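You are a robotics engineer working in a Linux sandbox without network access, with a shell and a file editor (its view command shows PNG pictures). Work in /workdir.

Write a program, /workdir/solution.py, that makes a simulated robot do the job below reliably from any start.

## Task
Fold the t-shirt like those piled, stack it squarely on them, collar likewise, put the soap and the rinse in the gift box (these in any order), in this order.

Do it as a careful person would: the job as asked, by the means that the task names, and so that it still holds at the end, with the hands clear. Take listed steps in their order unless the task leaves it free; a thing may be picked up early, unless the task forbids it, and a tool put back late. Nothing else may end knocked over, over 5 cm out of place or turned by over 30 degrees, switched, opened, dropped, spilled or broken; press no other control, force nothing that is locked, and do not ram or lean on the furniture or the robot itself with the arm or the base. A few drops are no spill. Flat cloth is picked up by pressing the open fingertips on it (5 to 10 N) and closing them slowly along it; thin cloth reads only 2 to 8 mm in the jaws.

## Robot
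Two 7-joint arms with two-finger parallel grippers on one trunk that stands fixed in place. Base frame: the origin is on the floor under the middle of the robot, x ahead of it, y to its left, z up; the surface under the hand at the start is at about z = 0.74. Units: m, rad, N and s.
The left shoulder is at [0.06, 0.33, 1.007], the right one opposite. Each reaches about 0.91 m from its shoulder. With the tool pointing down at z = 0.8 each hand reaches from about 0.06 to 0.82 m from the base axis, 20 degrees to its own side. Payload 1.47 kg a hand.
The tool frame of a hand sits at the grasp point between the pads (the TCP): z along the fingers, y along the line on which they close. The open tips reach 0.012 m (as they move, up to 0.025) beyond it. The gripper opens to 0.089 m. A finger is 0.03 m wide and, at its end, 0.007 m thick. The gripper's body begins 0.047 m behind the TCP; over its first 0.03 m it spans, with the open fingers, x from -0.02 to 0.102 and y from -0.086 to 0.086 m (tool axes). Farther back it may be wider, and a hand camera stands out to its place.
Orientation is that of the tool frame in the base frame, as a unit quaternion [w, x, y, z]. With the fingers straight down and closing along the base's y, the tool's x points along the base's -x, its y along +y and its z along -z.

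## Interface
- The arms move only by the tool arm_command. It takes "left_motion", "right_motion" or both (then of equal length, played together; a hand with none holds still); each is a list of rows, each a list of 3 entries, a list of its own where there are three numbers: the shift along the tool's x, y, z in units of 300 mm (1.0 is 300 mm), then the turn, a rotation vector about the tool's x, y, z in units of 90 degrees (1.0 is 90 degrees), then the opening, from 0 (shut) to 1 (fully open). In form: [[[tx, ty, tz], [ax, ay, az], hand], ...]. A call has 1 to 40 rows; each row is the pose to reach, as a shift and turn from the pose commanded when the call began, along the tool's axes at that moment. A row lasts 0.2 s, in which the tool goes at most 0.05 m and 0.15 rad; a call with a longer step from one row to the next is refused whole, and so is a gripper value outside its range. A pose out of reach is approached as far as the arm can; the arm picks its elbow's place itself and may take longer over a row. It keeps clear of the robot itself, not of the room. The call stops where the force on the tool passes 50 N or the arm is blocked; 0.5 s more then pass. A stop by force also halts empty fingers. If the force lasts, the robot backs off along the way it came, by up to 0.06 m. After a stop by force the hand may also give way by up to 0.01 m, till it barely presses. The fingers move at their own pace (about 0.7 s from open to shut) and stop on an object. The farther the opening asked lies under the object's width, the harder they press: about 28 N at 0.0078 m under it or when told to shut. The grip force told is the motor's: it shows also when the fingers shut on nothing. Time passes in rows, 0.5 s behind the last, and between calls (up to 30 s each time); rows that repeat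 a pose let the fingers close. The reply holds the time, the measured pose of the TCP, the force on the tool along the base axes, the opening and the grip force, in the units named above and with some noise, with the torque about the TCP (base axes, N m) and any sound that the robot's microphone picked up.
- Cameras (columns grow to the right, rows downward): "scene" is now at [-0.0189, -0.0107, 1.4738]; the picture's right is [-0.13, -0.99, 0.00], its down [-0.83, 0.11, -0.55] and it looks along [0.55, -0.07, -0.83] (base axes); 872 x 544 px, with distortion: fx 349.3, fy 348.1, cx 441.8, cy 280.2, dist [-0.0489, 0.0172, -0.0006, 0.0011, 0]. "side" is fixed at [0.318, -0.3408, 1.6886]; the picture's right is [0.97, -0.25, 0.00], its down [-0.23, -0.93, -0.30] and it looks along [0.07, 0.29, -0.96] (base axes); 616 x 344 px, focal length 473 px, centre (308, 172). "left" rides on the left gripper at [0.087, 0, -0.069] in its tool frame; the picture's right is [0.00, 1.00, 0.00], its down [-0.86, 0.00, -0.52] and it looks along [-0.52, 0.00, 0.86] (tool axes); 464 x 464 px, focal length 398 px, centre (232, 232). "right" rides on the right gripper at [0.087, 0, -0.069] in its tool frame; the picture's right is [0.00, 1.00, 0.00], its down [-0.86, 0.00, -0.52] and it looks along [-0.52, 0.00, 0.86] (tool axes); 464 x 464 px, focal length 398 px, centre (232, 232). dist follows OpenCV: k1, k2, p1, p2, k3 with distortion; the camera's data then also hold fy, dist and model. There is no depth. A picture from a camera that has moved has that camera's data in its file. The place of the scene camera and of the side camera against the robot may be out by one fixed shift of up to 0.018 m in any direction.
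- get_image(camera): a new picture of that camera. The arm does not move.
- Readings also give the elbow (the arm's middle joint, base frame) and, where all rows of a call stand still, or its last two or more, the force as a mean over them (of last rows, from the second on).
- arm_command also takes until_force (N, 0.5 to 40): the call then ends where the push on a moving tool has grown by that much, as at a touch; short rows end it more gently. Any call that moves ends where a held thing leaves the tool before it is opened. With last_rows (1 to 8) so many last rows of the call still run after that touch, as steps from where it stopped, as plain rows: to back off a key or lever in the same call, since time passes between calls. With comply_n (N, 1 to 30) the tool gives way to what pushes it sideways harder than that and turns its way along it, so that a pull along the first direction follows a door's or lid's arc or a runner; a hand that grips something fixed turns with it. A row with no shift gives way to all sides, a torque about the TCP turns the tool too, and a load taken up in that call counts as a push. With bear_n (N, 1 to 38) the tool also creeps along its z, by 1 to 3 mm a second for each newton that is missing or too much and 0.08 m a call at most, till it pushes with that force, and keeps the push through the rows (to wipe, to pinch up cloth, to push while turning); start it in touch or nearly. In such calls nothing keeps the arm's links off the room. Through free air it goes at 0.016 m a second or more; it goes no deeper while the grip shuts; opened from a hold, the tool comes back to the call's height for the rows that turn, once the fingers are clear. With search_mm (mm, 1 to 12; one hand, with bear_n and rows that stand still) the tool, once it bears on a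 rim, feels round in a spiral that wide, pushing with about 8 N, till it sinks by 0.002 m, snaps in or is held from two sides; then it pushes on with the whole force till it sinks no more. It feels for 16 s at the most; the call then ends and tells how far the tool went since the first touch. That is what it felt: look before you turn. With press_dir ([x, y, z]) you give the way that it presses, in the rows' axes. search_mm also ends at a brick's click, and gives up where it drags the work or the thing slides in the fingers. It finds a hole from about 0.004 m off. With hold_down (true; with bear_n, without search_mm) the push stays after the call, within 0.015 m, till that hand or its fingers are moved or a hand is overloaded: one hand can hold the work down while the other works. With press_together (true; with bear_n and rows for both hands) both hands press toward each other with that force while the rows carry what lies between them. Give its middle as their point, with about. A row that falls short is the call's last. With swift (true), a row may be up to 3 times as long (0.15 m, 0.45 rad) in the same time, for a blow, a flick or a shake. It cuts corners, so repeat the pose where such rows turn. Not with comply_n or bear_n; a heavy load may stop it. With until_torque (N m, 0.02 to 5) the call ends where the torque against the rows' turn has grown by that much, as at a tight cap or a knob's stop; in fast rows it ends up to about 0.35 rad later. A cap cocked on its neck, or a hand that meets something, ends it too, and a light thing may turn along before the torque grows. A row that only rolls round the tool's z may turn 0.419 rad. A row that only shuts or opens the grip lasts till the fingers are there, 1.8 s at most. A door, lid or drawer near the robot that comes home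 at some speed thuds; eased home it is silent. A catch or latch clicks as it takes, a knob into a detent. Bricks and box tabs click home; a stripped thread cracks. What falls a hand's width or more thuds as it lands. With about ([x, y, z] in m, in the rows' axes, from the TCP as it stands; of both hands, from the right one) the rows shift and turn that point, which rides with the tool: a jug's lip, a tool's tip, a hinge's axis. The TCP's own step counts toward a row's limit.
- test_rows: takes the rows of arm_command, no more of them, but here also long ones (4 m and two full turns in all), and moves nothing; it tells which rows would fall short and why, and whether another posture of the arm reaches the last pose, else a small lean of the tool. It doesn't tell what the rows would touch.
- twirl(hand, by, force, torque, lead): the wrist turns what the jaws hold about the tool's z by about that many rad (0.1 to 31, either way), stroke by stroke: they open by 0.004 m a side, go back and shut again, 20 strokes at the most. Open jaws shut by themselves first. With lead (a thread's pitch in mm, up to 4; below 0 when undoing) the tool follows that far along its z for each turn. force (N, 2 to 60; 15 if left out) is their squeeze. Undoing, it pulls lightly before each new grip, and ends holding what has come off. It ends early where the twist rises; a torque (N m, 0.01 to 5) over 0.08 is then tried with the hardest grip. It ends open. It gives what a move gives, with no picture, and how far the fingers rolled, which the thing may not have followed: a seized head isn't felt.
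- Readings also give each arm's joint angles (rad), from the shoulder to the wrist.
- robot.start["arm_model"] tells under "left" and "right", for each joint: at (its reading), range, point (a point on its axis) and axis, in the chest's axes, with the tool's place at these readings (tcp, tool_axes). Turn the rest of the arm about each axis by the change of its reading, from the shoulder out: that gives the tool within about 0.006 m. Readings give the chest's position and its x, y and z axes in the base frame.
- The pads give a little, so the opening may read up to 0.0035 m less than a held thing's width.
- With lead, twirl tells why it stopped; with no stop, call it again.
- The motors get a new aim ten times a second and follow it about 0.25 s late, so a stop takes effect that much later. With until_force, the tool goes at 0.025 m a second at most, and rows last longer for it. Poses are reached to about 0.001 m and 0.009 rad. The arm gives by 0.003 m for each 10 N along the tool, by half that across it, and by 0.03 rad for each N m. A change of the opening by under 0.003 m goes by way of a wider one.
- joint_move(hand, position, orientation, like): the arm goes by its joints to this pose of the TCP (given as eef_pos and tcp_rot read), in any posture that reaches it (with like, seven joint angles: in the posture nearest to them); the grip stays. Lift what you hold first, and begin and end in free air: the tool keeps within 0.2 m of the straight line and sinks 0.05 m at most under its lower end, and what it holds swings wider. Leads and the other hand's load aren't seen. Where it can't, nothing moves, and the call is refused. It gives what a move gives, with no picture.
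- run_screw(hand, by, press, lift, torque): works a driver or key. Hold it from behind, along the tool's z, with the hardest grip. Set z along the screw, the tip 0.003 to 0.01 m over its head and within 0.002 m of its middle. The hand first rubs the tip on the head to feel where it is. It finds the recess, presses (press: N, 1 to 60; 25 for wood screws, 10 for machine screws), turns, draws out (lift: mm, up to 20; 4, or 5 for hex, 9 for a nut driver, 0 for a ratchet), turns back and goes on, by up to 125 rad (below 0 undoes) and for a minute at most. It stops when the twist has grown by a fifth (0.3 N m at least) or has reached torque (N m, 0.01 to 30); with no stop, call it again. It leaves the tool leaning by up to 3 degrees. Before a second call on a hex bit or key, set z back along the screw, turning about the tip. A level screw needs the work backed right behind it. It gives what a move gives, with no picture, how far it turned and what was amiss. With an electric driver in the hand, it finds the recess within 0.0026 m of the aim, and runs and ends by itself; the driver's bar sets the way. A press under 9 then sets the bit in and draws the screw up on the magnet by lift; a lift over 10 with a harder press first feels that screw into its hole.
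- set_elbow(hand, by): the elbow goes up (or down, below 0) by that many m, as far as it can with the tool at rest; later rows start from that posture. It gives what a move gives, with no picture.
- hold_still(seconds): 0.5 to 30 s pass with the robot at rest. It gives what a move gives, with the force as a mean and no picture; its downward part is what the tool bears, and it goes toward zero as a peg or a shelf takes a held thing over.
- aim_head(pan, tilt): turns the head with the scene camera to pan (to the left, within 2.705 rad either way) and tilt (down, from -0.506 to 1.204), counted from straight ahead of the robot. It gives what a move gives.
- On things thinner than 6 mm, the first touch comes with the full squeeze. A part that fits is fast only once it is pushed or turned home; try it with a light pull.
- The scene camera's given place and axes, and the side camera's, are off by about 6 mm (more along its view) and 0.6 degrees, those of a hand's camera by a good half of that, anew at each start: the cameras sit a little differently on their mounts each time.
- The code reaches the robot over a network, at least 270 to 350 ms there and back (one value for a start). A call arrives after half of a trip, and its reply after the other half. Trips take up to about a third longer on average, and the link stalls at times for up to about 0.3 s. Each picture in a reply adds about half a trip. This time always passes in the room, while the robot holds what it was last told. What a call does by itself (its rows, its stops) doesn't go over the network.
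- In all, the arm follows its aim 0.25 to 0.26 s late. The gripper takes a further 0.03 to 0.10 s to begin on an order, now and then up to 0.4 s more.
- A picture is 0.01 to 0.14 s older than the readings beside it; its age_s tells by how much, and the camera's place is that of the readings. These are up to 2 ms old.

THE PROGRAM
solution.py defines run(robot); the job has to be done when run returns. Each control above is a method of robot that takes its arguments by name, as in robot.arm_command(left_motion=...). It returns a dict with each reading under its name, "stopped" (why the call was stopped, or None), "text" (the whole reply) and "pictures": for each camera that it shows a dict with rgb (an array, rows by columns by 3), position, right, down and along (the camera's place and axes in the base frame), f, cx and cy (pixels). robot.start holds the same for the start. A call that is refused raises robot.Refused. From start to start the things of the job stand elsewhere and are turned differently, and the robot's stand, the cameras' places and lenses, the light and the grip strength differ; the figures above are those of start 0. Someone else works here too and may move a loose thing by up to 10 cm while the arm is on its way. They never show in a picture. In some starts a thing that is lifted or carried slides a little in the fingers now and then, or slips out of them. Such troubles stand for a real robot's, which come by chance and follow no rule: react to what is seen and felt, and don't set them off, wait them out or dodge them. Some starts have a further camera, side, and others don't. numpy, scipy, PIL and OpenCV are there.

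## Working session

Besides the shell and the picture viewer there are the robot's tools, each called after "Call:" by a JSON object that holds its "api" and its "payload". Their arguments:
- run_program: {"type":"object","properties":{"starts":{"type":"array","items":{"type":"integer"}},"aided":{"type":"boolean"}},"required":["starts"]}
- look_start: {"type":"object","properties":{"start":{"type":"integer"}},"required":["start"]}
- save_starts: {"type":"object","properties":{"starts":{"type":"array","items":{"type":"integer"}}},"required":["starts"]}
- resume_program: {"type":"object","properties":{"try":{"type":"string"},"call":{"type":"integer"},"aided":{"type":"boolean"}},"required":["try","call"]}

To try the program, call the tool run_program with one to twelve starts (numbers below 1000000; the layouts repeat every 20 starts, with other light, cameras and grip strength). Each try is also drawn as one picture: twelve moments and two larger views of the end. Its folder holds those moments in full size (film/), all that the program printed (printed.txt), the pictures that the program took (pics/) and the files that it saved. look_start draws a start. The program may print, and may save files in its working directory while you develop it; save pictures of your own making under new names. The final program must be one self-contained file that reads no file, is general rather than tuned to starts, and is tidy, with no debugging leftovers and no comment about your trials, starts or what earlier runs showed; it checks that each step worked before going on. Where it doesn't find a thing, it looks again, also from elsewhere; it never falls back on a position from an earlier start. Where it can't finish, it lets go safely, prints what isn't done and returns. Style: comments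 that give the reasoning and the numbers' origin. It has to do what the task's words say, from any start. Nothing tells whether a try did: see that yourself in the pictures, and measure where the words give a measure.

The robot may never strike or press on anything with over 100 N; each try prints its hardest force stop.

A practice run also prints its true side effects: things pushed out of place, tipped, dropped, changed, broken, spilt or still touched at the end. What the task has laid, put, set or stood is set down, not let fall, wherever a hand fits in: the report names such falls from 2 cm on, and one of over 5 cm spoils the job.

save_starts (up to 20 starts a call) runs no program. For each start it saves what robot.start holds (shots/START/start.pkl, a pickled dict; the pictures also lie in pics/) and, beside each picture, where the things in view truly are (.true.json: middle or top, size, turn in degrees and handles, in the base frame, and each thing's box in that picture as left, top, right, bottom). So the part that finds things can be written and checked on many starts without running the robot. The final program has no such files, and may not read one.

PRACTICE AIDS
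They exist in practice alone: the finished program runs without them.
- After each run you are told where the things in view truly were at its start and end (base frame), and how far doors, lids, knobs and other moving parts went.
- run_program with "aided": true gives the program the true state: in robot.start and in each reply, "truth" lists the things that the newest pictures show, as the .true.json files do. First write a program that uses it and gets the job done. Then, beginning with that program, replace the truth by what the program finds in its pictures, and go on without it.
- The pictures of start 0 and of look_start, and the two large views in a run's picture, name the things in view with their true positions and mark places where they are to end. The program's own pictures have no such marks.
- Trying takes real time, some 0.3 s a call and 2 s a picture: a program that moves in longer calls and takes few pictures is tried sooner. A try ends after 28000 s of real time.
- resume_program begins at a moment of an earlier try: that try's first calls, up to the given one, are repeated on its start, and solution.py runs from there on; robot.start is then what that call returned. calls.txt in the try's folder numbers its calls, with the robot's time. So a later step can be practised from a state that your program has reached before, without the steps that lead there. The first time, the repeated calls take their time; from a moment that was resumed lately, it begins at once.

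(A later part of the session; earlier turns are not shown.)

View /workdir/v/sc0.png

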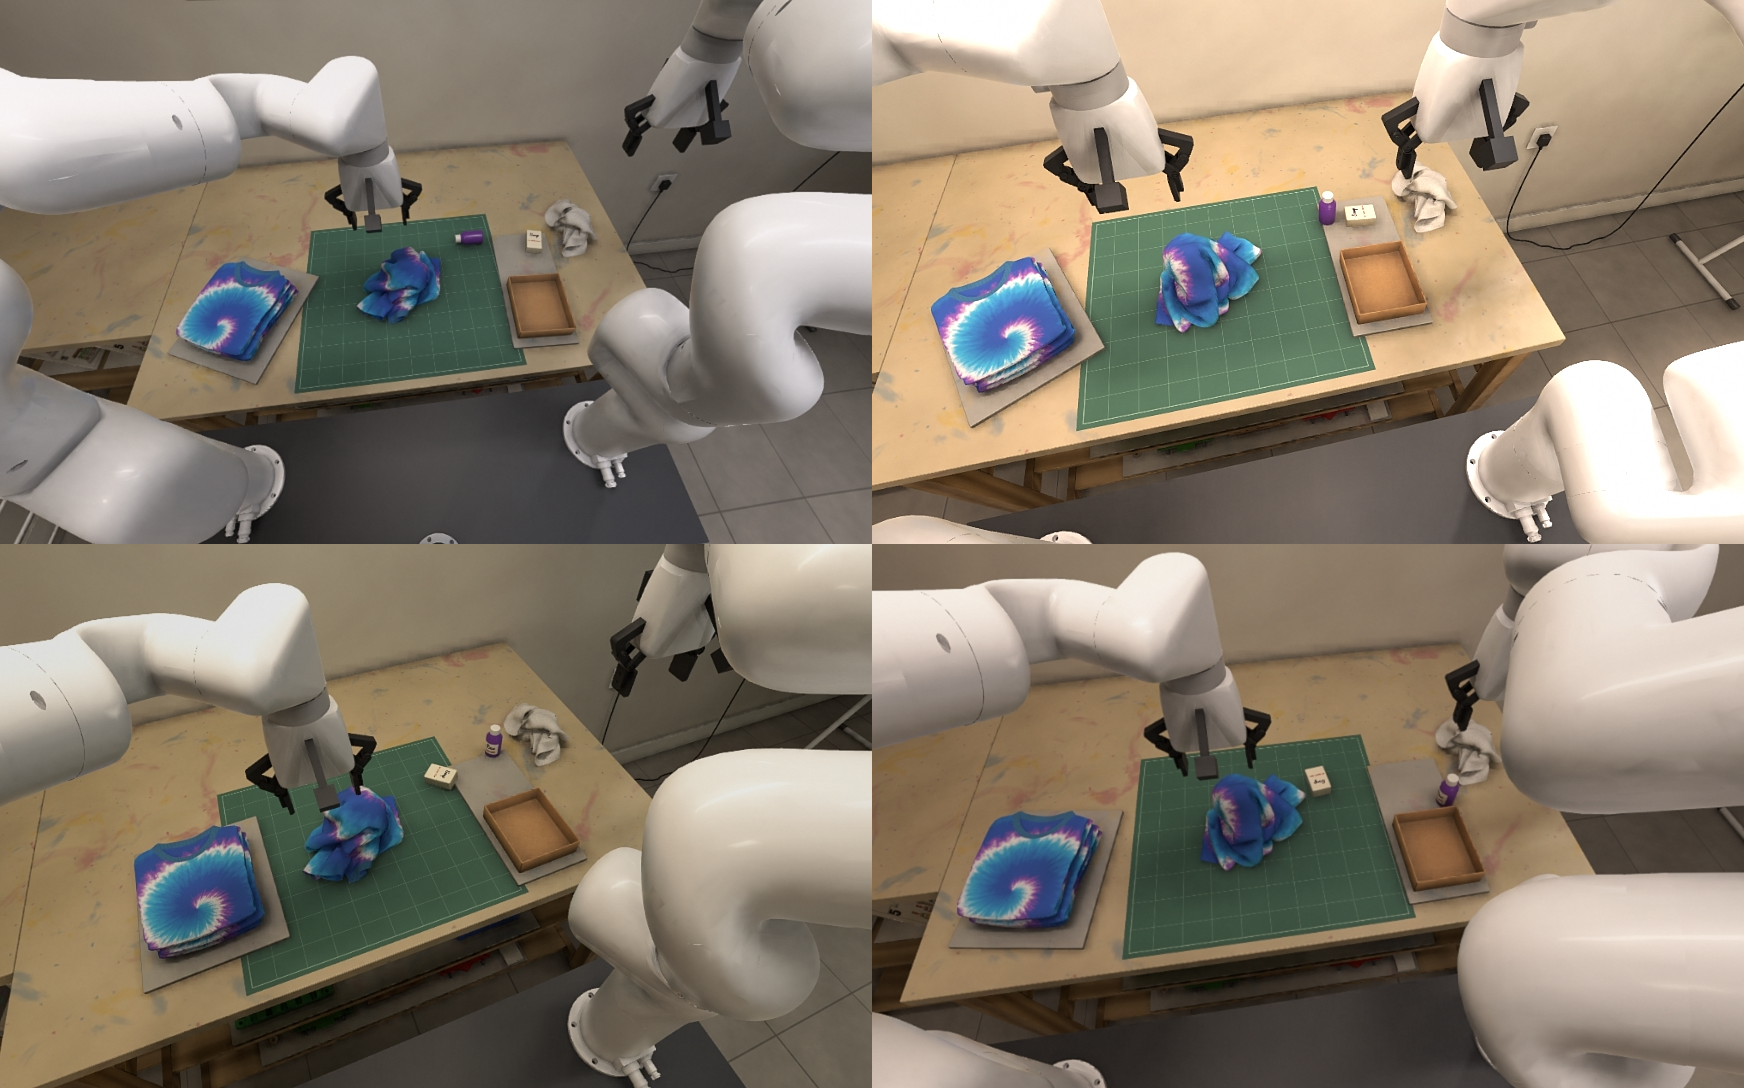

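View /workdir/v/sc1.png

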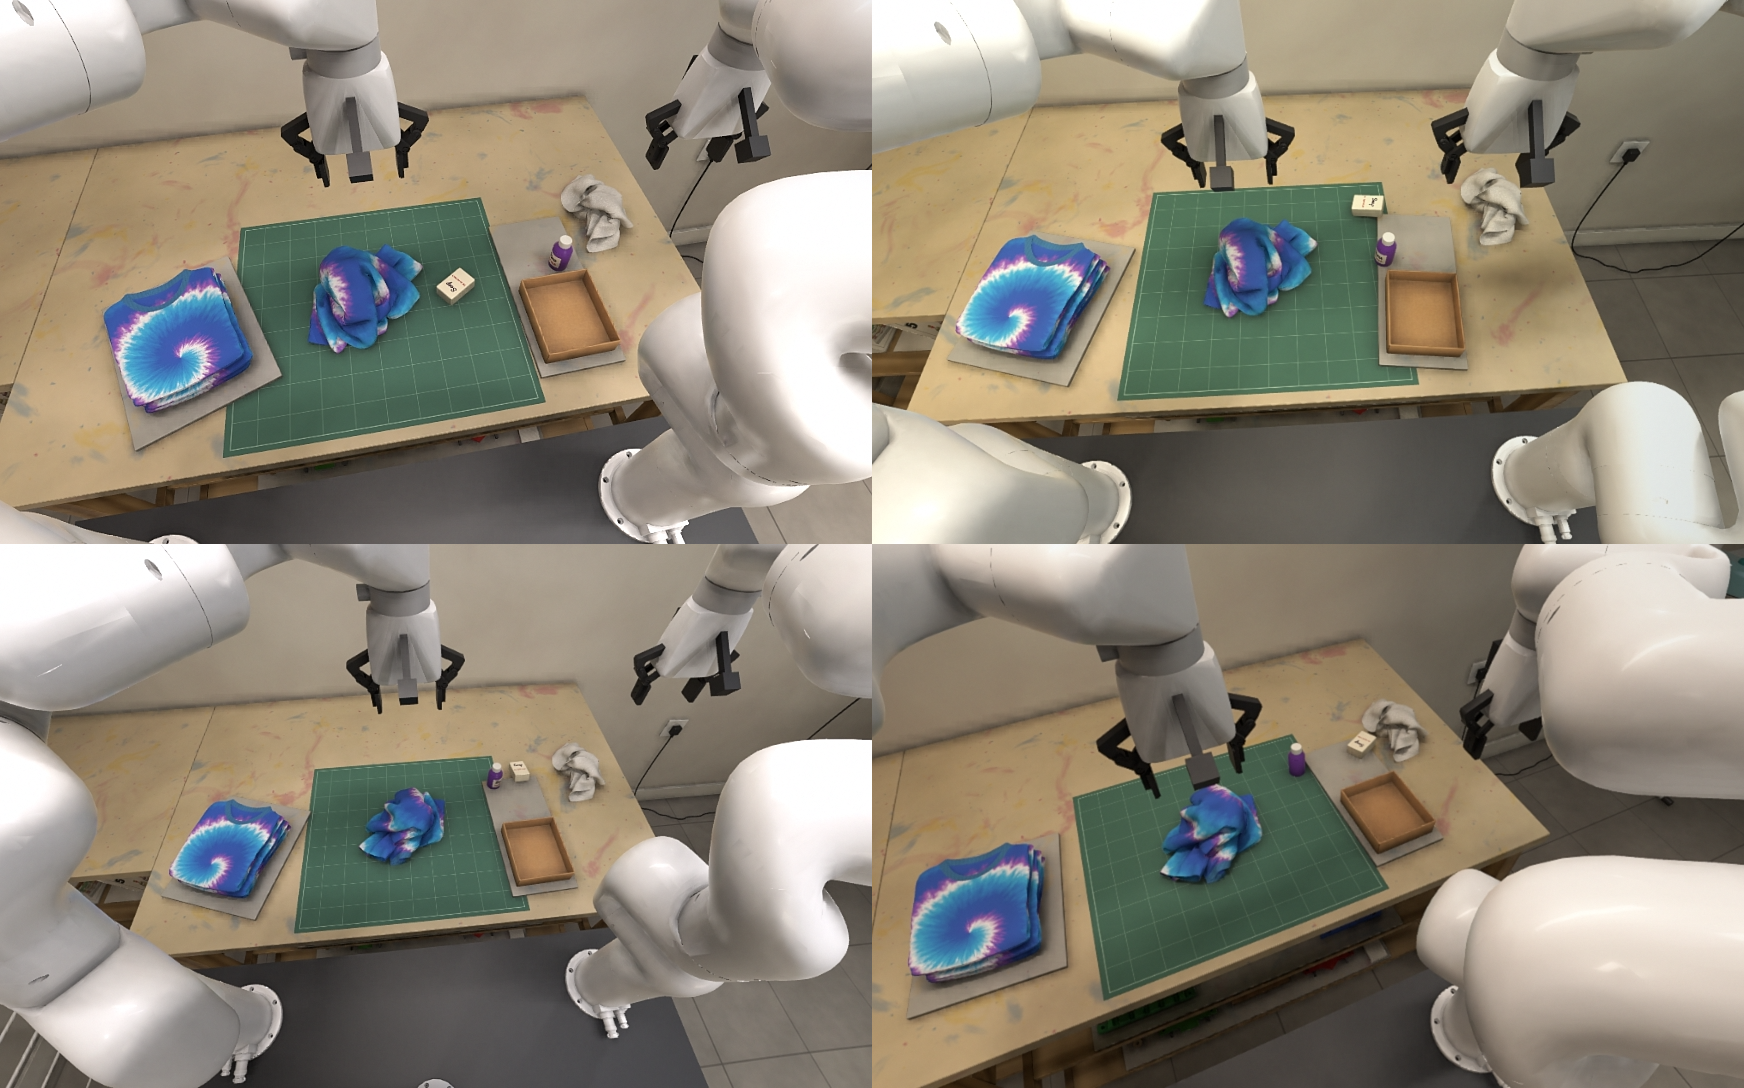

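View /workdir/v/sc2.png

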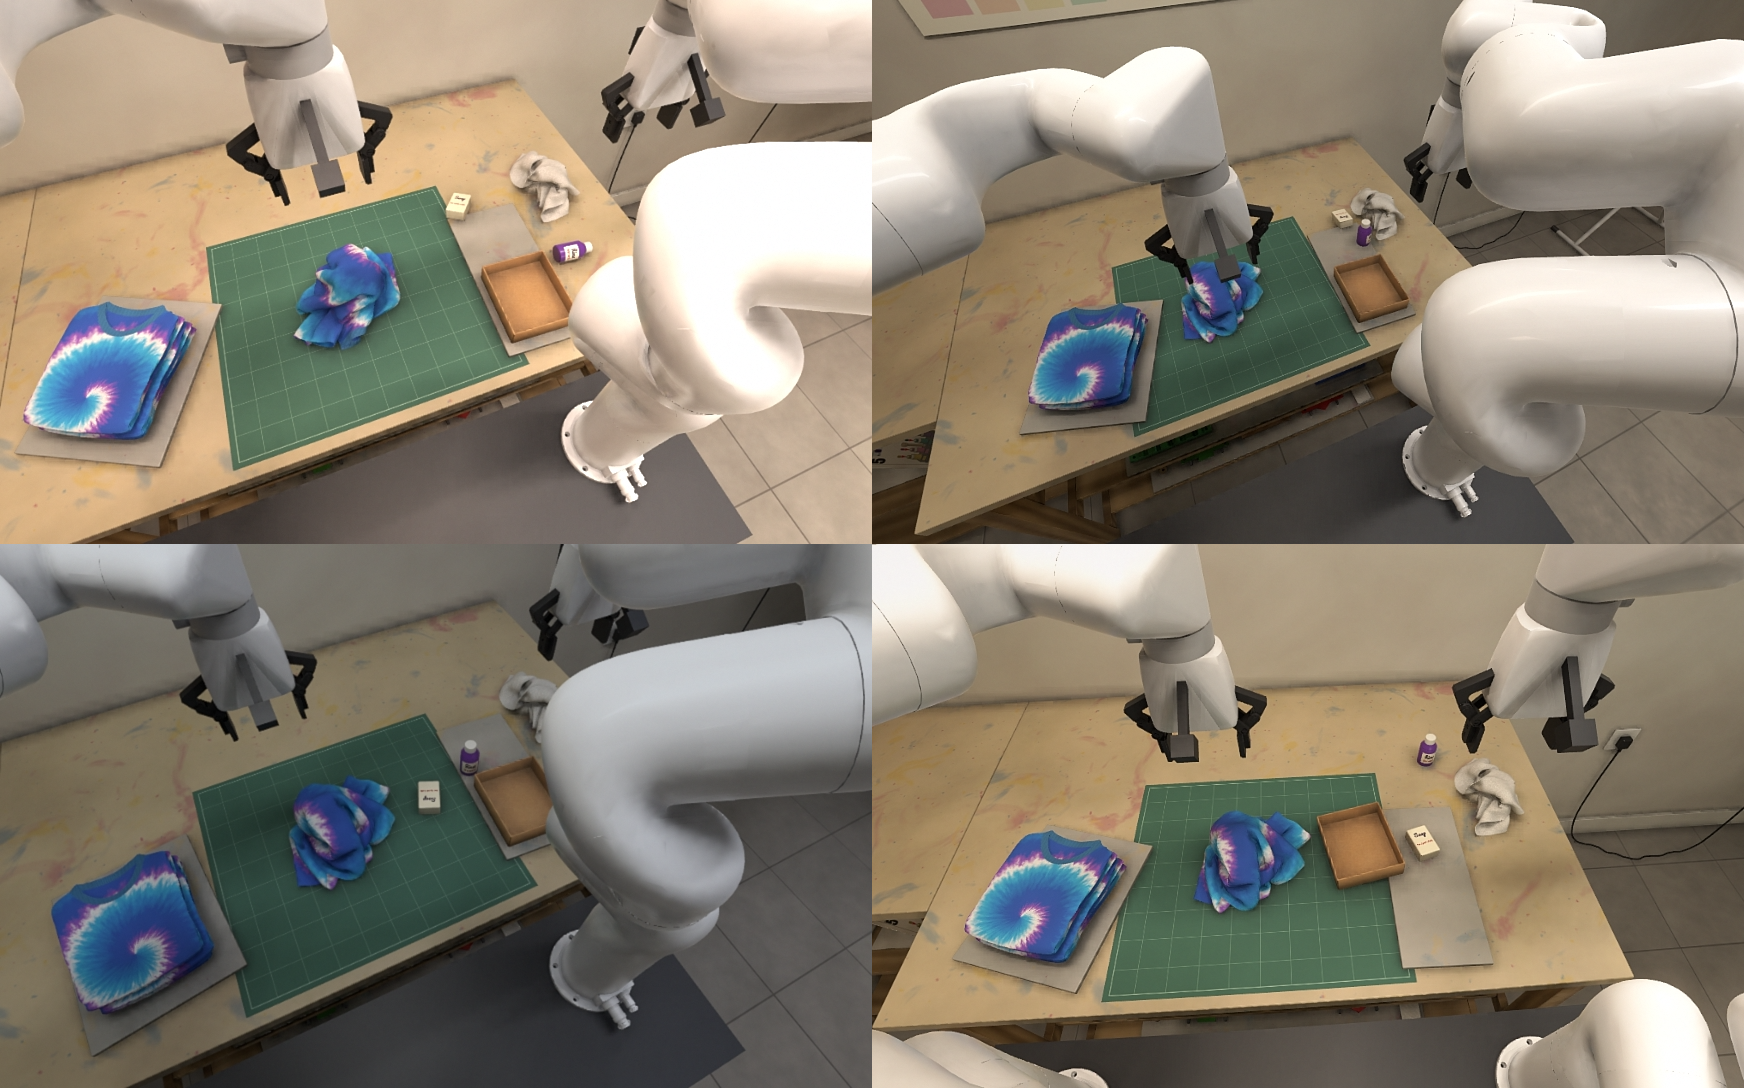

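View /workdir/v/sc3.png

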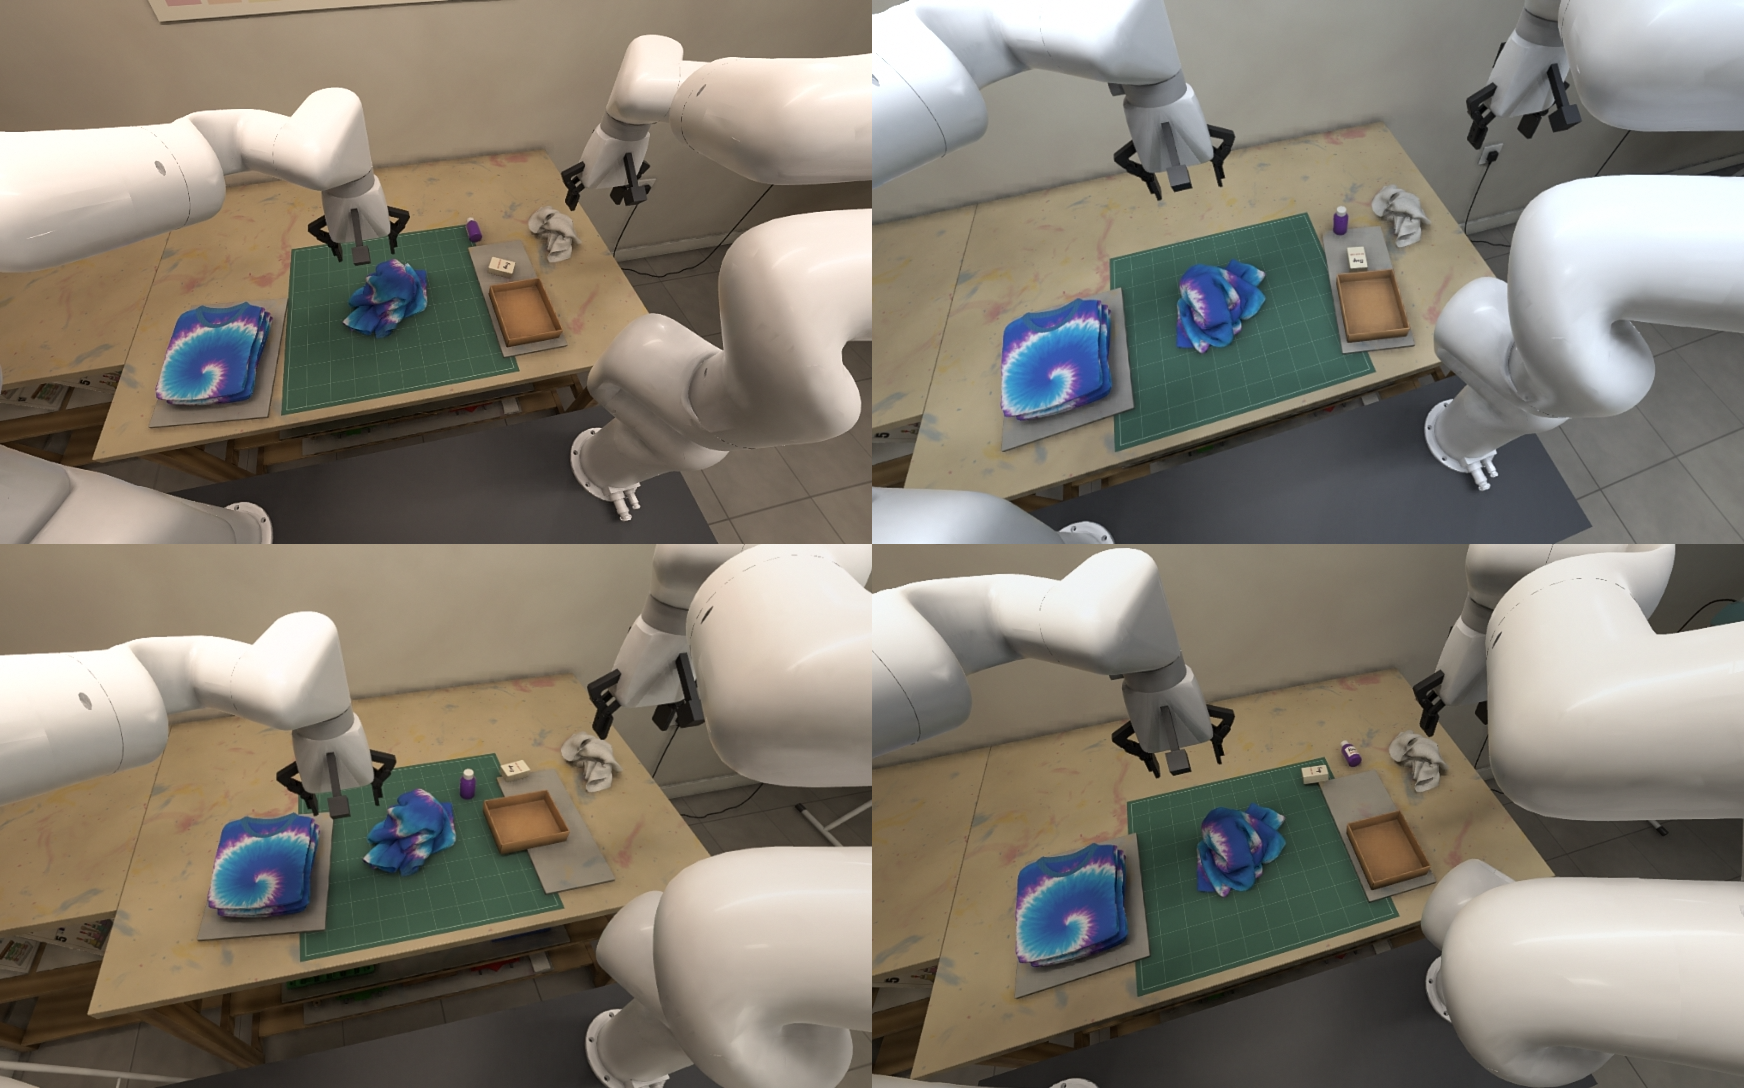

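View /workdir/v/sc4.png

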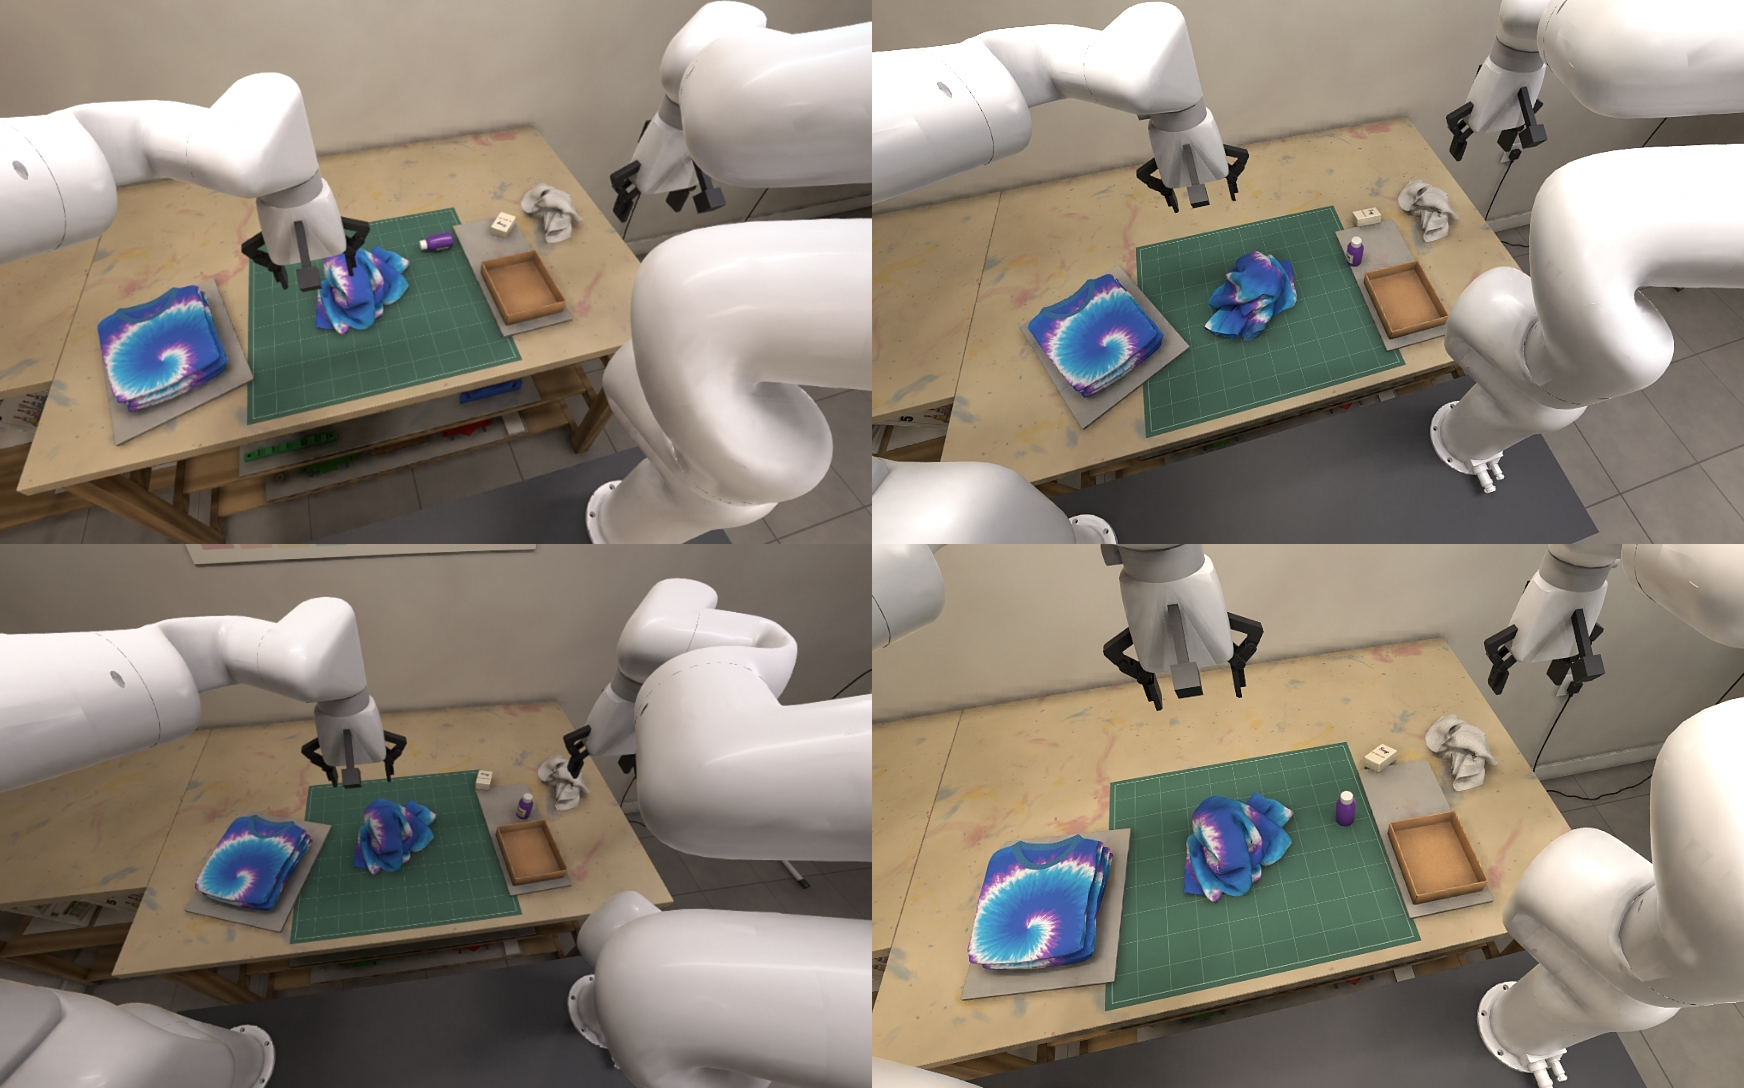

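```bash
cd /workdir; cat > lib.py <<'EOF'
import time, math, pickle
import numpy as np, cv2
from scipy.spatial.transform import Rotation as Rot, Slerp
TABLE=0.74
def q2R(q): return Rot.from_quat([q[1],q[2],q[3],q[0]]).as_matrix()
def R2q(R):
    x,y,z,w=Rot.from_matrix(R).as_quat(); return [float(w),float(x),float(y),float(z)]
DOWN=np.diag([-1.,1.,-1.])
def Rz(a): return Rot.from_rotvec([0,0,a]).as_matrix()
def Ry(a): return Rot.from_rotvec([0,a,0]).as_matrix()
def Rx(a): return Rot.from_rotvec([a,0,0]).as_matrix()
def down(yaw=0): return Rz(yaw)@DOWN
def project(c,P):
    P=np.asarray(P,float); d=P-c['position']
    x=d@c['right']; y=d@c['down']; z=d@c['along']; x=x/z;y=y/z
    if 'dist' in c:
        k1,k2,p1,p2,k3=c['dist']; r2=x*x+y*y; s=1+r2*(k1+r2*(k2+r2*k3))
        x,y=x*s+2*p1*x*y+p2*(r2+2*x*x), y*s+p1*(r2+2*y*y)+2*p2*x*y
    return np.stack([c['cx']+c['f']*x,c['cy']+c.get('fy',c['f'])*y],-1)
def rays(c,uv):
    uv=np.asarray(uv,float); sh=uv.shape[:-1]
    K=np.array([[c['f'],0,c['cx']],[0,c.get('fy',c['f']),c['cy']],[0,0,1]])
    n=cv2.undistortPoints(uv.reshape(-1,1,2),K,np.asarray(c.get('dist',np.zeros(5)),float)).reshape(-1,2)
    d=n[:,:1]*c['right']+n[:,1:]*c['down']+c['along']
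    return (d/np.linalg.norm(d,axis=1,keepdims=True)).reshape(*sh,3)
def onplane(c,uv,z=TABLE):
    d=rays(c,uv); return c['position']+d*((z-c['position'][2])/d[...,2:])
def ortho(c,z=TABLE,x=(0.15,1.15),y=(-0.75,0.75),res=0.002):
    xs=np.arange(x[1],x[0],-res); ys=np.arange(y[1],y[0],-res)
    X,Y=np.meshgrid(xs,ys,indexing='ij'); uv=project(c,np.stack([X,Y,np.full_like(X,z)],-1)).astype(np.float32)
    return cv2.remap(c['rgb'],uv[...,0]-0.5,uv[...,1]-0.5,cv2.INTER_LINEAR)
class Bot:
    def __init__(s,robot):
        s.r=robot; s.last=robot.start; s.t0=time.time()
        s.grip={h:(1.0 if s.last[h+'_finger_gap']>0.03 else 0.0) for h in('left','right')}
    def pos(s,h): return np.array(s.last[h+'_eef_pos'])
    def rot(s,h): return q2R(s.last[h+'_tcp_rot'])
    def gap(s,h): return s.last[h+'_finger_gap']
    def force(s,h): return np.array(s.last[h+'_contact_force'])
    def log(s,tag=''):
        L=s.last
        print(f"[{time.time()-s.t0:6.0f}s t={L['t']:.1f}] {tag} stop={L['stopped']}",' '.join(f"{h[0]}:{np.round(s.pos(h),3).tolist()} g={s.gap(h):.4f} F={s.force(h).tolist()}" for h in('left','right')),'pics',list(L.get('pictures',{})),flush=True)
    def play(s,paths,tag='',**kw):
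        """paths: {hand:[(p,R,g),...]}"""
        n=max(len(v) for v in paths.values())
        for i in range(0,n,40):
            a={}
            for h,v in paths.items():
                v=(list(v)+[v[-1]]*(n-len(v)))[i:i+40]
                p0,R0=s.pos(h),s.rot(h)
                a[h+'_motion']=[[((R0.T@(np.asarray(p)-p0))/0.3).tolist(),(Rot.from_matrix(R0.T@R).as_rotvec()/(math.pi/2)).tolist(),float(g)] for p,R,g in v]
                s.grip[h]=v[-1][2]
            s.last=s.r.arm_command(**a,**kw); s.log(tag)
            if s.last['stopped']: break
        return s.last
    def seg(s,st,goal,step=0.045,turn=0.14,n=None):
        """st, goal: {hand:(p,R,g)} -> paths"""
        if n is None:
            n=1
            for h,(p,R,g) in goal.items():
                p0,R0,g0=st[h]
                n=max(n,math.ceil(np.linalg.norm(np.asarray(p)-p0)/step),math.ceil(Rot.from_matrix(R0.T@R).magnitude()/turn))
        out={}
        for h,(p,R,g) in goal.items():
            p0,R0,g0=st[h]; rv=Rot.from_matrix(R0.T@R).as_rotvec()
            out[h]=[(p0+(np.asarray(p)-p0)*k/n,R0@Rot.from_rotvec(rv*k/n).as_matrix(),g) for k in range(1,n+1)]
        return out
    def go(s,*ways,tag='',step=0.045,turn=0.14,**kw):
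        """each way: dict(left=(p,R,g),right=..., step=, n=); None entries keep"""
        hands=[h for h in('left','right') if any(h in w for w in ways)]
        st={h:(s.pos(h),s.rot(h),s.grip[h]) for h in hands}; paths={h:[] for h in hands}
        for w in ways:
            goal={}
            for h in hands:
                v=list(w.get(h,()))+[None]*3
                goal[h]=tuple(st[h][i] if v[i] is None else (np.asarray(v[i],float) if i<2 else v[i]) for i in range(3))
            o=s.seg(st,goal,w.get('step',step),turn,w.get('n'))
            for h in hands: paths[h]+=o[h]
            st=goal
        return s.play(paths,tag,**kw)
    def pic(s,cam):
        r=s.r.get_image(camera=cam); return r['pictures'][cam]
EOF
cat > solution.py <<'EOF'
import os,sys
print(os.getcwd(), os.listdir('.'), __file__)
sys.path.insert(0,'/workdir')
from lib import *
def run(robot):
    b=Bot(robot); b.log('start')
    T=[t for t in robot.start['truth']] if 'truth' in robot.start else None
    print(T and T[0])
    c=np.array([0.455,0.016])
    b.go(dict(left=([0.455,0.016,0.90],down(0),1)),tag='above')
    print(b.last['text'])
    b.go(dict(left=([0.455,0.016,0.79],down(0),1)),dict(left=(None,None,0),n=6),tag='grip')
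    b.go(dict(left=([0.455,0.016,1.30],down(0),0)),tag='lift')
    print(b.last['text'])
    t=time.time(); b.pic('scene'); print('pic',time.time()-t); b.pic('side')
    print(b.last.get('truth'))
EOF
```

```text
(no output)
```

Call:
{"api": "run_program", "payload": {"starts": [0], "aided": true}}

```text
start 0: the program ran to its end; ended at 10 s after 5 calls; force stops 0; side effects: tee is still touched; picture: runs/003_start0/film.png
truly, at the start (base frame, m): tie-dyed t-shirt middle [0.455, 0.016, 0.772], its own corners (two of the hem, then the upper outer ends) [[0.534, 0.021, 0.741], [0.462, 0.012, 0.741], [0.406, 0.114, 0.741], [0.51, -0.061, 0.741]], the middle of its top edge [0.371, 0.038, 0.745], 21% lying open; soap middle [0.541, -0.335, 0.761], turned -105.0 degrees; gift box top [0.348, -0.293, 0.753], turned -93.0 degrees; rinse middle [0.579, -0.168, 0.758], turned 179.0 degrees; bandana middle [0.586, -0.46, 0.765], its own corners [[0.565, -0.48, 0.741], [0.492, -0.407, 0.747], [0.572, -0.509, 0.765], [0.708, -0.466, 0.741]], 17% lying open; gift board middle [0.418, -0.297, 0.744], turned -93.0 degrees; folded stock shirt middle [0.422, 0.398, 0.801], turned -114.0 degrees; gift box middle [0.348, -0.293, 0.766], turned -93.0 degrees; folded stock shirt middle [0.419, 0.393, 0.78], turned -113.0 degrees; folded stock shirt middle [0.428, 0.397, 0.759], turned -115.0 degrees; market board middle [0.426, 0.395, 0.744], turned -114.0 degrees
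truly, at the end (base frame, m): tie-dyed t-shirt middle [0.451, 0.015, 1.193], its own corners (two of the hem, then the upper outer ends) [[0.52, 0.044, 1.119], [0.465, 0.023, 1.187], [0.383, 0.067, 1.134], [0.495, -0.013, 1.034]], the middle of its top edge [0.356, 0.014, 1.167], 12% lying open; soap middle [0.541, -0.335, 0.761], turned -105.0 degrees; gift box top [0.348, -0.293, 0.753], turned -93.0 degrees; rinse middle [0.579, -0.168, 0.758], turned 179.0 degrees; bandana middle [0.586, -0.46, 0.765], its own corners [[0.565, -0.48, 0.741], [0.492, -0.407, 0.747], [0.572, -0.509, 0.765], [0.708, -0.466, 0.741]], 17% lying open; gift board middle [0.418, -0.297, 0.744], turned -93.0 degrees; gift box middle [0.348, -0.293, 0.766], turned -93.0 degrees
F=[-0.1, 0.3, 2.3] r:[0.456, -0.457, 1.107] g=0.0887 F=[0.0, 0.5, 0.0] pics []
[   118s t=9.2] lift stop=None l:[0.453, 0.015, 1.247] g=0.0135 F=[0.3, 0.1, -2.0] r:[0.456, -0.457, 1.107] g=0.0887 F=[-0.2, -0.1, 0.9] pics []
t: 9.2
left_eef_pos: [0.4534, 0.015, 1.2472]
left_tcp_rot: [0.0, 0.001, 1.0, 0.002]
left_contact_force: [0.3, 0.1, -2.0]
left_moment: [-0.02, -0.03, -0.03]
left_finger_gap: 0.0135
left_finger_force: 27.1
left_joint angles: [0.614, 0.545, 0.206, 0.403, -0.134, 2.199, -2.431]
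left_elbow: [0.2144, 0.2065, 1.2287]
left hand out of reach, approached as far as the arm can: row 11 (row 11: the arm is stretched; short by 0.01 m and 0.0 rad)
right_eef_pos: [0.456, -0.457, 1.1073]
right_tcp_rot: [0.001, -0.001, 1.0, 0.0]
right_contact_force: [-0.2, -0.1, 0.9]
right_moment: [-0.01, 0.0, 0.03]
right_finger_gap: 0.0887
right_finger_force: 0.1
right_joint angles: [-1.173, -0.288, 0.726, 1.852, 0.19, 1.508, 2.66]
right_elbow: [0.075, -0.2737, 1.2997]
left joints allow a turn about the tool's z of: [0.698, -5.585]
chest position: [-0.0001, 0.0001, 1.0069]
chest axes: [[1.0, 0.0, 0.0], [0.0, 1.0, 0.0], [0.0, 0.0, 1.0]]
head pan, tilt: [-0.129, 0.986]
pic 6.000232696533203
[{'name': 'tie-dyed t-shirt', 'centre': [0.452, 0.015, 1.193], 'corners': [[0.372, 0.075, 1.139], [0.363, -0.009, 1.202], [0.558, -0.001, 1.104], [0.525, 0.064, 1.14]], 'top_z': 1.284, 'own_corners': [[0.521, 0.043, 1.119], [0.466, 0.023, 1.186], [0.383, 0.067, 1.134], [0.495, -0.012, 1.034]], 'lies_open': 0.12, 'neck': [0.357, 0.014, 1.167]}, {'name': 'soap', 'centre': [0.541, -0.335, 0.761], 'size': [0.04, 0.062, 0.024], 'yaw': -105.0, 'tilt': 0, 'foot_top_z': [0.749, 0.773]}, {'name': 'gift box', 'top': [0.348, -0.293, 0.753], 'size': [0.119, 0.144], 'yaw': -93.0}, {'name': 'rinse', 'centre': [0.579, -0.168, 0.758], 'size': [0.036, 0.036, 0.073], 'yaw': 179.0, 'tilt': 90, 'foot_top_z': [0.732, 0.783]}, {'name': 'bandana', 'centre': [0.586, -0.46, 0.765], 'corners': [[0.492, -0.407, 0.747], [0.52, -0.503, 0.772], [0.708, -0.466, 0.741], [0.666, -0.413, 0.741]], 'top_z': 0.816, 'own_corners': [[0.565, -0.48, 0.741], [0.492, -0.407, 0.747], [0.572, -0.509, 0.765], [0.708, -0.466, 0.741]], 'lies_open': 0.17}, {'name': 'gift board', 'centre': [0.418, -0.297, 0.744], 'size': [0.15, 0.33, 0.009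], 'yaw': -93.0, 'tilt': 0, 'foot_top_z': [0.74, 0.749]}, {'name': 'gift box', 'centre': [0.348, -0.293, 0.766], 'size': [0.125, 0.15, 0.035], 'yaw': -93.0, 'tilt': 0, 'foot_top_z': [0.749, 0.784]}]
```

```bash
cd /workdir; ls -R runs/003_start0; cat runs/003_start0/printed.txt | cut -c1-400 | head -40; cat runs/003_start0/calls.txt | cut -c1-200
```

```text
runs/003_start0:
calls.txt
film
film.png
pics
printed.txt
solution.py

runs/003_start0/film:
00_0s.png
01_0s.png
02_6s.png
03_6s.png
04_6s.png
05_6s.png
06_10s.png
07_10s.png
08_10s.png
09_10s.png
10_10s.png
11_10s.png

runs/003_start0/pics:
000_left.json
000_left.png
000_right.json
000_right.png
000_scene.json
000_scene.png
000_side.json
000_side.png
005_scene.json
005_scene.png
006_side.json
006_side.png
/workdir/runs/003_start0 ['.link', 'solution.py', 'printed.txt', 'pics'] solution.py
[     0s t=0.0] start stop=None l:[0.461, 0.042, 0.982] g=0.0887 F=[1.0, 0.4, 0.1] r:[0.456, -0.457, 1.107] g=0.0887 F=[-0.4, -0.1, -0.4] pics ['scene', 'right', 'left', 'side']
{'name': 'tie-dyed t-shirt', 'centre': [0.455, 0.016, 0.772], 'corners': [[0.356, 0.06, 0.742], [0.526, -0.083, 0.744], [0.556, -0.035, 0.744], [0.407, 0.133, 0.748]], 'top_z': 0.851, 'own_corners': [[0.534, 0.021, 0.741], [0.462, 0.012, 0.741], [0.406, 0.114, 0.741], [0.51, -0.061, 0.741]], 'lies_open': 0.21, 'neck': [0.371, 0.038, 0.745]}
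[     1s t=1.1] above stop=None l:[0.454, 0.014, 0.903] g=0.0887 F=[0.5, 0.2, -0.4] r:[0.456, -0.457, 1.107] g=0.0887 F=[-0.6, -0.3, -0.1] pics []
t: 1.1
left_eef_pos: [0.4543, 0.0144, 0.9029]
left_tcp_rot: [-0.001, 0.0, 1.0, 0.001]
left_contact_force: [0.5, 0.2, -0.4]
left_moment: [0.01, 0.0, 0.01]
left_finger_gap: 0.0887
left_finger_force: 0.0
left_joint angles: [0.501, 0.188, 0.183, 2.004, -0.042, 0.956, -2.435]
left_elbow: [0.1475, 0.2682, 1.2865]
right_eef_pos: [0.4559, -0.457, 1.1074]
right_tcp_rot: [0.001, -0.001, 1.0, 0.0]
right_contact_force: [-0.6, -0.3, -0.1]
right_moment: [-0.01, -0.01, 0.01]
right_finger_gap: 0.0887
right_finger_force: 0.0
right_joint angles: [-1.173, -0.288, 0.726, 1.852, 0.19, 1.508, 2.66]
right_elbow: [0.0744, -0.2763, 1.2987]
left joints allow a turn about the tool's z of: [0.698, -5.585]
chest position: [-0.0002, 0.0002, 1.0069]
chest axes: [[1.0, 0.0, 0.0001], [0.0, 1.0, -0.0001], [-0.0001, 0.0001, 1.0]]
head pan, tilt: [-0.129, 0.986]
[    69s t=6.0] grip stop=None l:[0.459, 0.017, 0.787] g=0.0135 F=[-0.1, 0.3, 2.3] r:[0.456, -0.457, 1.107] g=0.0887 F=[0.0, 0.5, 0.0] pics []
[   118s t=9.2] lift stop=None l:[0.453, 0.015, 1.247] g=0.0135 F=[0.3, 0.1, -2.0] r:[0.456, -0.457, 1.107] g=0.0887 F=[-0.2, -0.1, 0.9] pics []
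t: 9.2
left_eef_pos: [0.4534, 0.015, 1.2472]
left_tcp_rot: [0.0, 0.001, 1.0, 0.002]
left_contact_force: [0.3, 0.1, -2.0]
left_moment: [-0.02, -0.03, -0.03]
left_finger_gap: 0.0135
left_finger_force: 27.1
left_joint angles: [0.614, 0.545, 0.206, 0.403, -0.134, 2.199, -2.431]
left_elbow: [0.2144, 0.2065, 1.2287]
left hand out of reach, approached as far as the arm can: row 11 (row 11: the arm is stretched; short by 0.01 m and 0.0 rad)
right_eef_pos: [0.456, -0.457, 1.1073]
right_tcp_rot: [0.001, -0.001, 1.0, 0.0]
right_contact_force: [-0.2, -0.1, 0.9]
1 1.1 s arm_command
2 6.0 s arm_command
3 9.2 s arm_command
4 9.5 s get_image
5 10.0 s get_image
```

View /workdir/runs/003_start0/film.png

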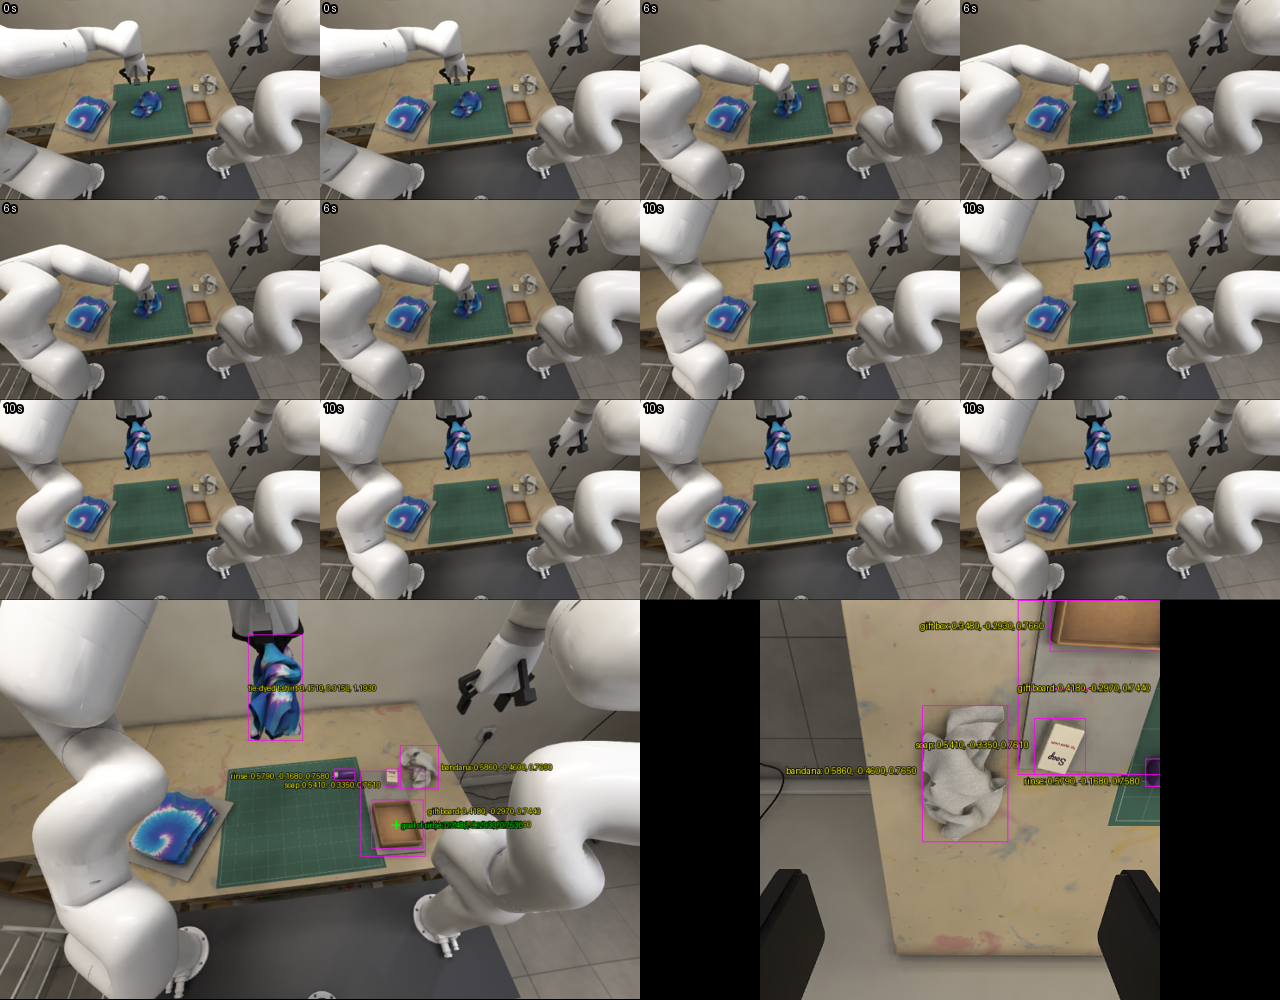

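```bash
cd /workdir; cat > dv.py <<'EOF'
import json,glob,sys,os,pickle
from lib import *
def load(p):
    c=json.load(open(p.replace('.png','.json')))
    c={k:(np.array(v) if isinstance(v,list) else v) for k,v in c.items()}
    c['rgb']=cv2.imread(p)[...,::-1].copy(); return c
def save(n,im): cv2.imwrite('/workdir/v/'+n+'.png',np.ascontiguousarray(im[...,::-1]) if im.ndim==3 else im)
def grid(ims,cols):
    h=max(i.shape[0] for i in ims); w=max(i.shape[1] for i in ims)
    ims=[np.pad(i if i.ndim==3 else np.dstack([i]*3),((0,h-i.shape[0]),(0,w-i.shape[1]),(0,0))) for i in ims]
    while len(ims)%cols: ims.append(np.zeros_like(ims[0]))
    return np.vstack([np.hstack(ims[i:i+cols]) for i in range(0,len(ims),cols)])
def lab(im,t):
    im=np.ascontiguousarray(im); cv2.putText(im,t,(3,14),0,0.45,(0,0,0),3); cv2.putText(im,t,(3,14),0,0.45,(255,255,0),1); return im
EOF
python3 -c "
from dv import *
ims=[]
for s in (0,11,14,16):
    c=load(f'shots/{s}/pics/000_scene.png'); o=ortho(c,x=(0.1,1.2),y=(-0.8,0.8),res=0.002)
    for x in np.arange(0.2,1.2,0.1):
        r=int((1.2-x)/0.002); cv2.line(o,(0,r),(800,r),(255,255,255),1) if 0 else None; cv2.putText(o,'%.1f-'%x,(0,r+4),0,0.4,(255,0,0),1)
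    for y in np.arange(-0.7,0.8,0.1):
        q=int((0.8-y)/0.002); cv2.putText(o,'|%.1f'%y,(q-2,545),0,0.4,(255,0,0),1)
    ims.append(o)
save('a',grid(ims,2))
a=load('runs/003_start0/pics/005_scene.png')['rgb'][0:220,290:470]
b=load('shots/8/pics/000_scene.png')['rgb'][270:490,0:230]
save('b',grid([cv2.resize(i,None,fx=3,fy=3,interpolation=cv2.INTER_CUBIC) for i in (a,b)],2))
"
```

```text
(no output)
```

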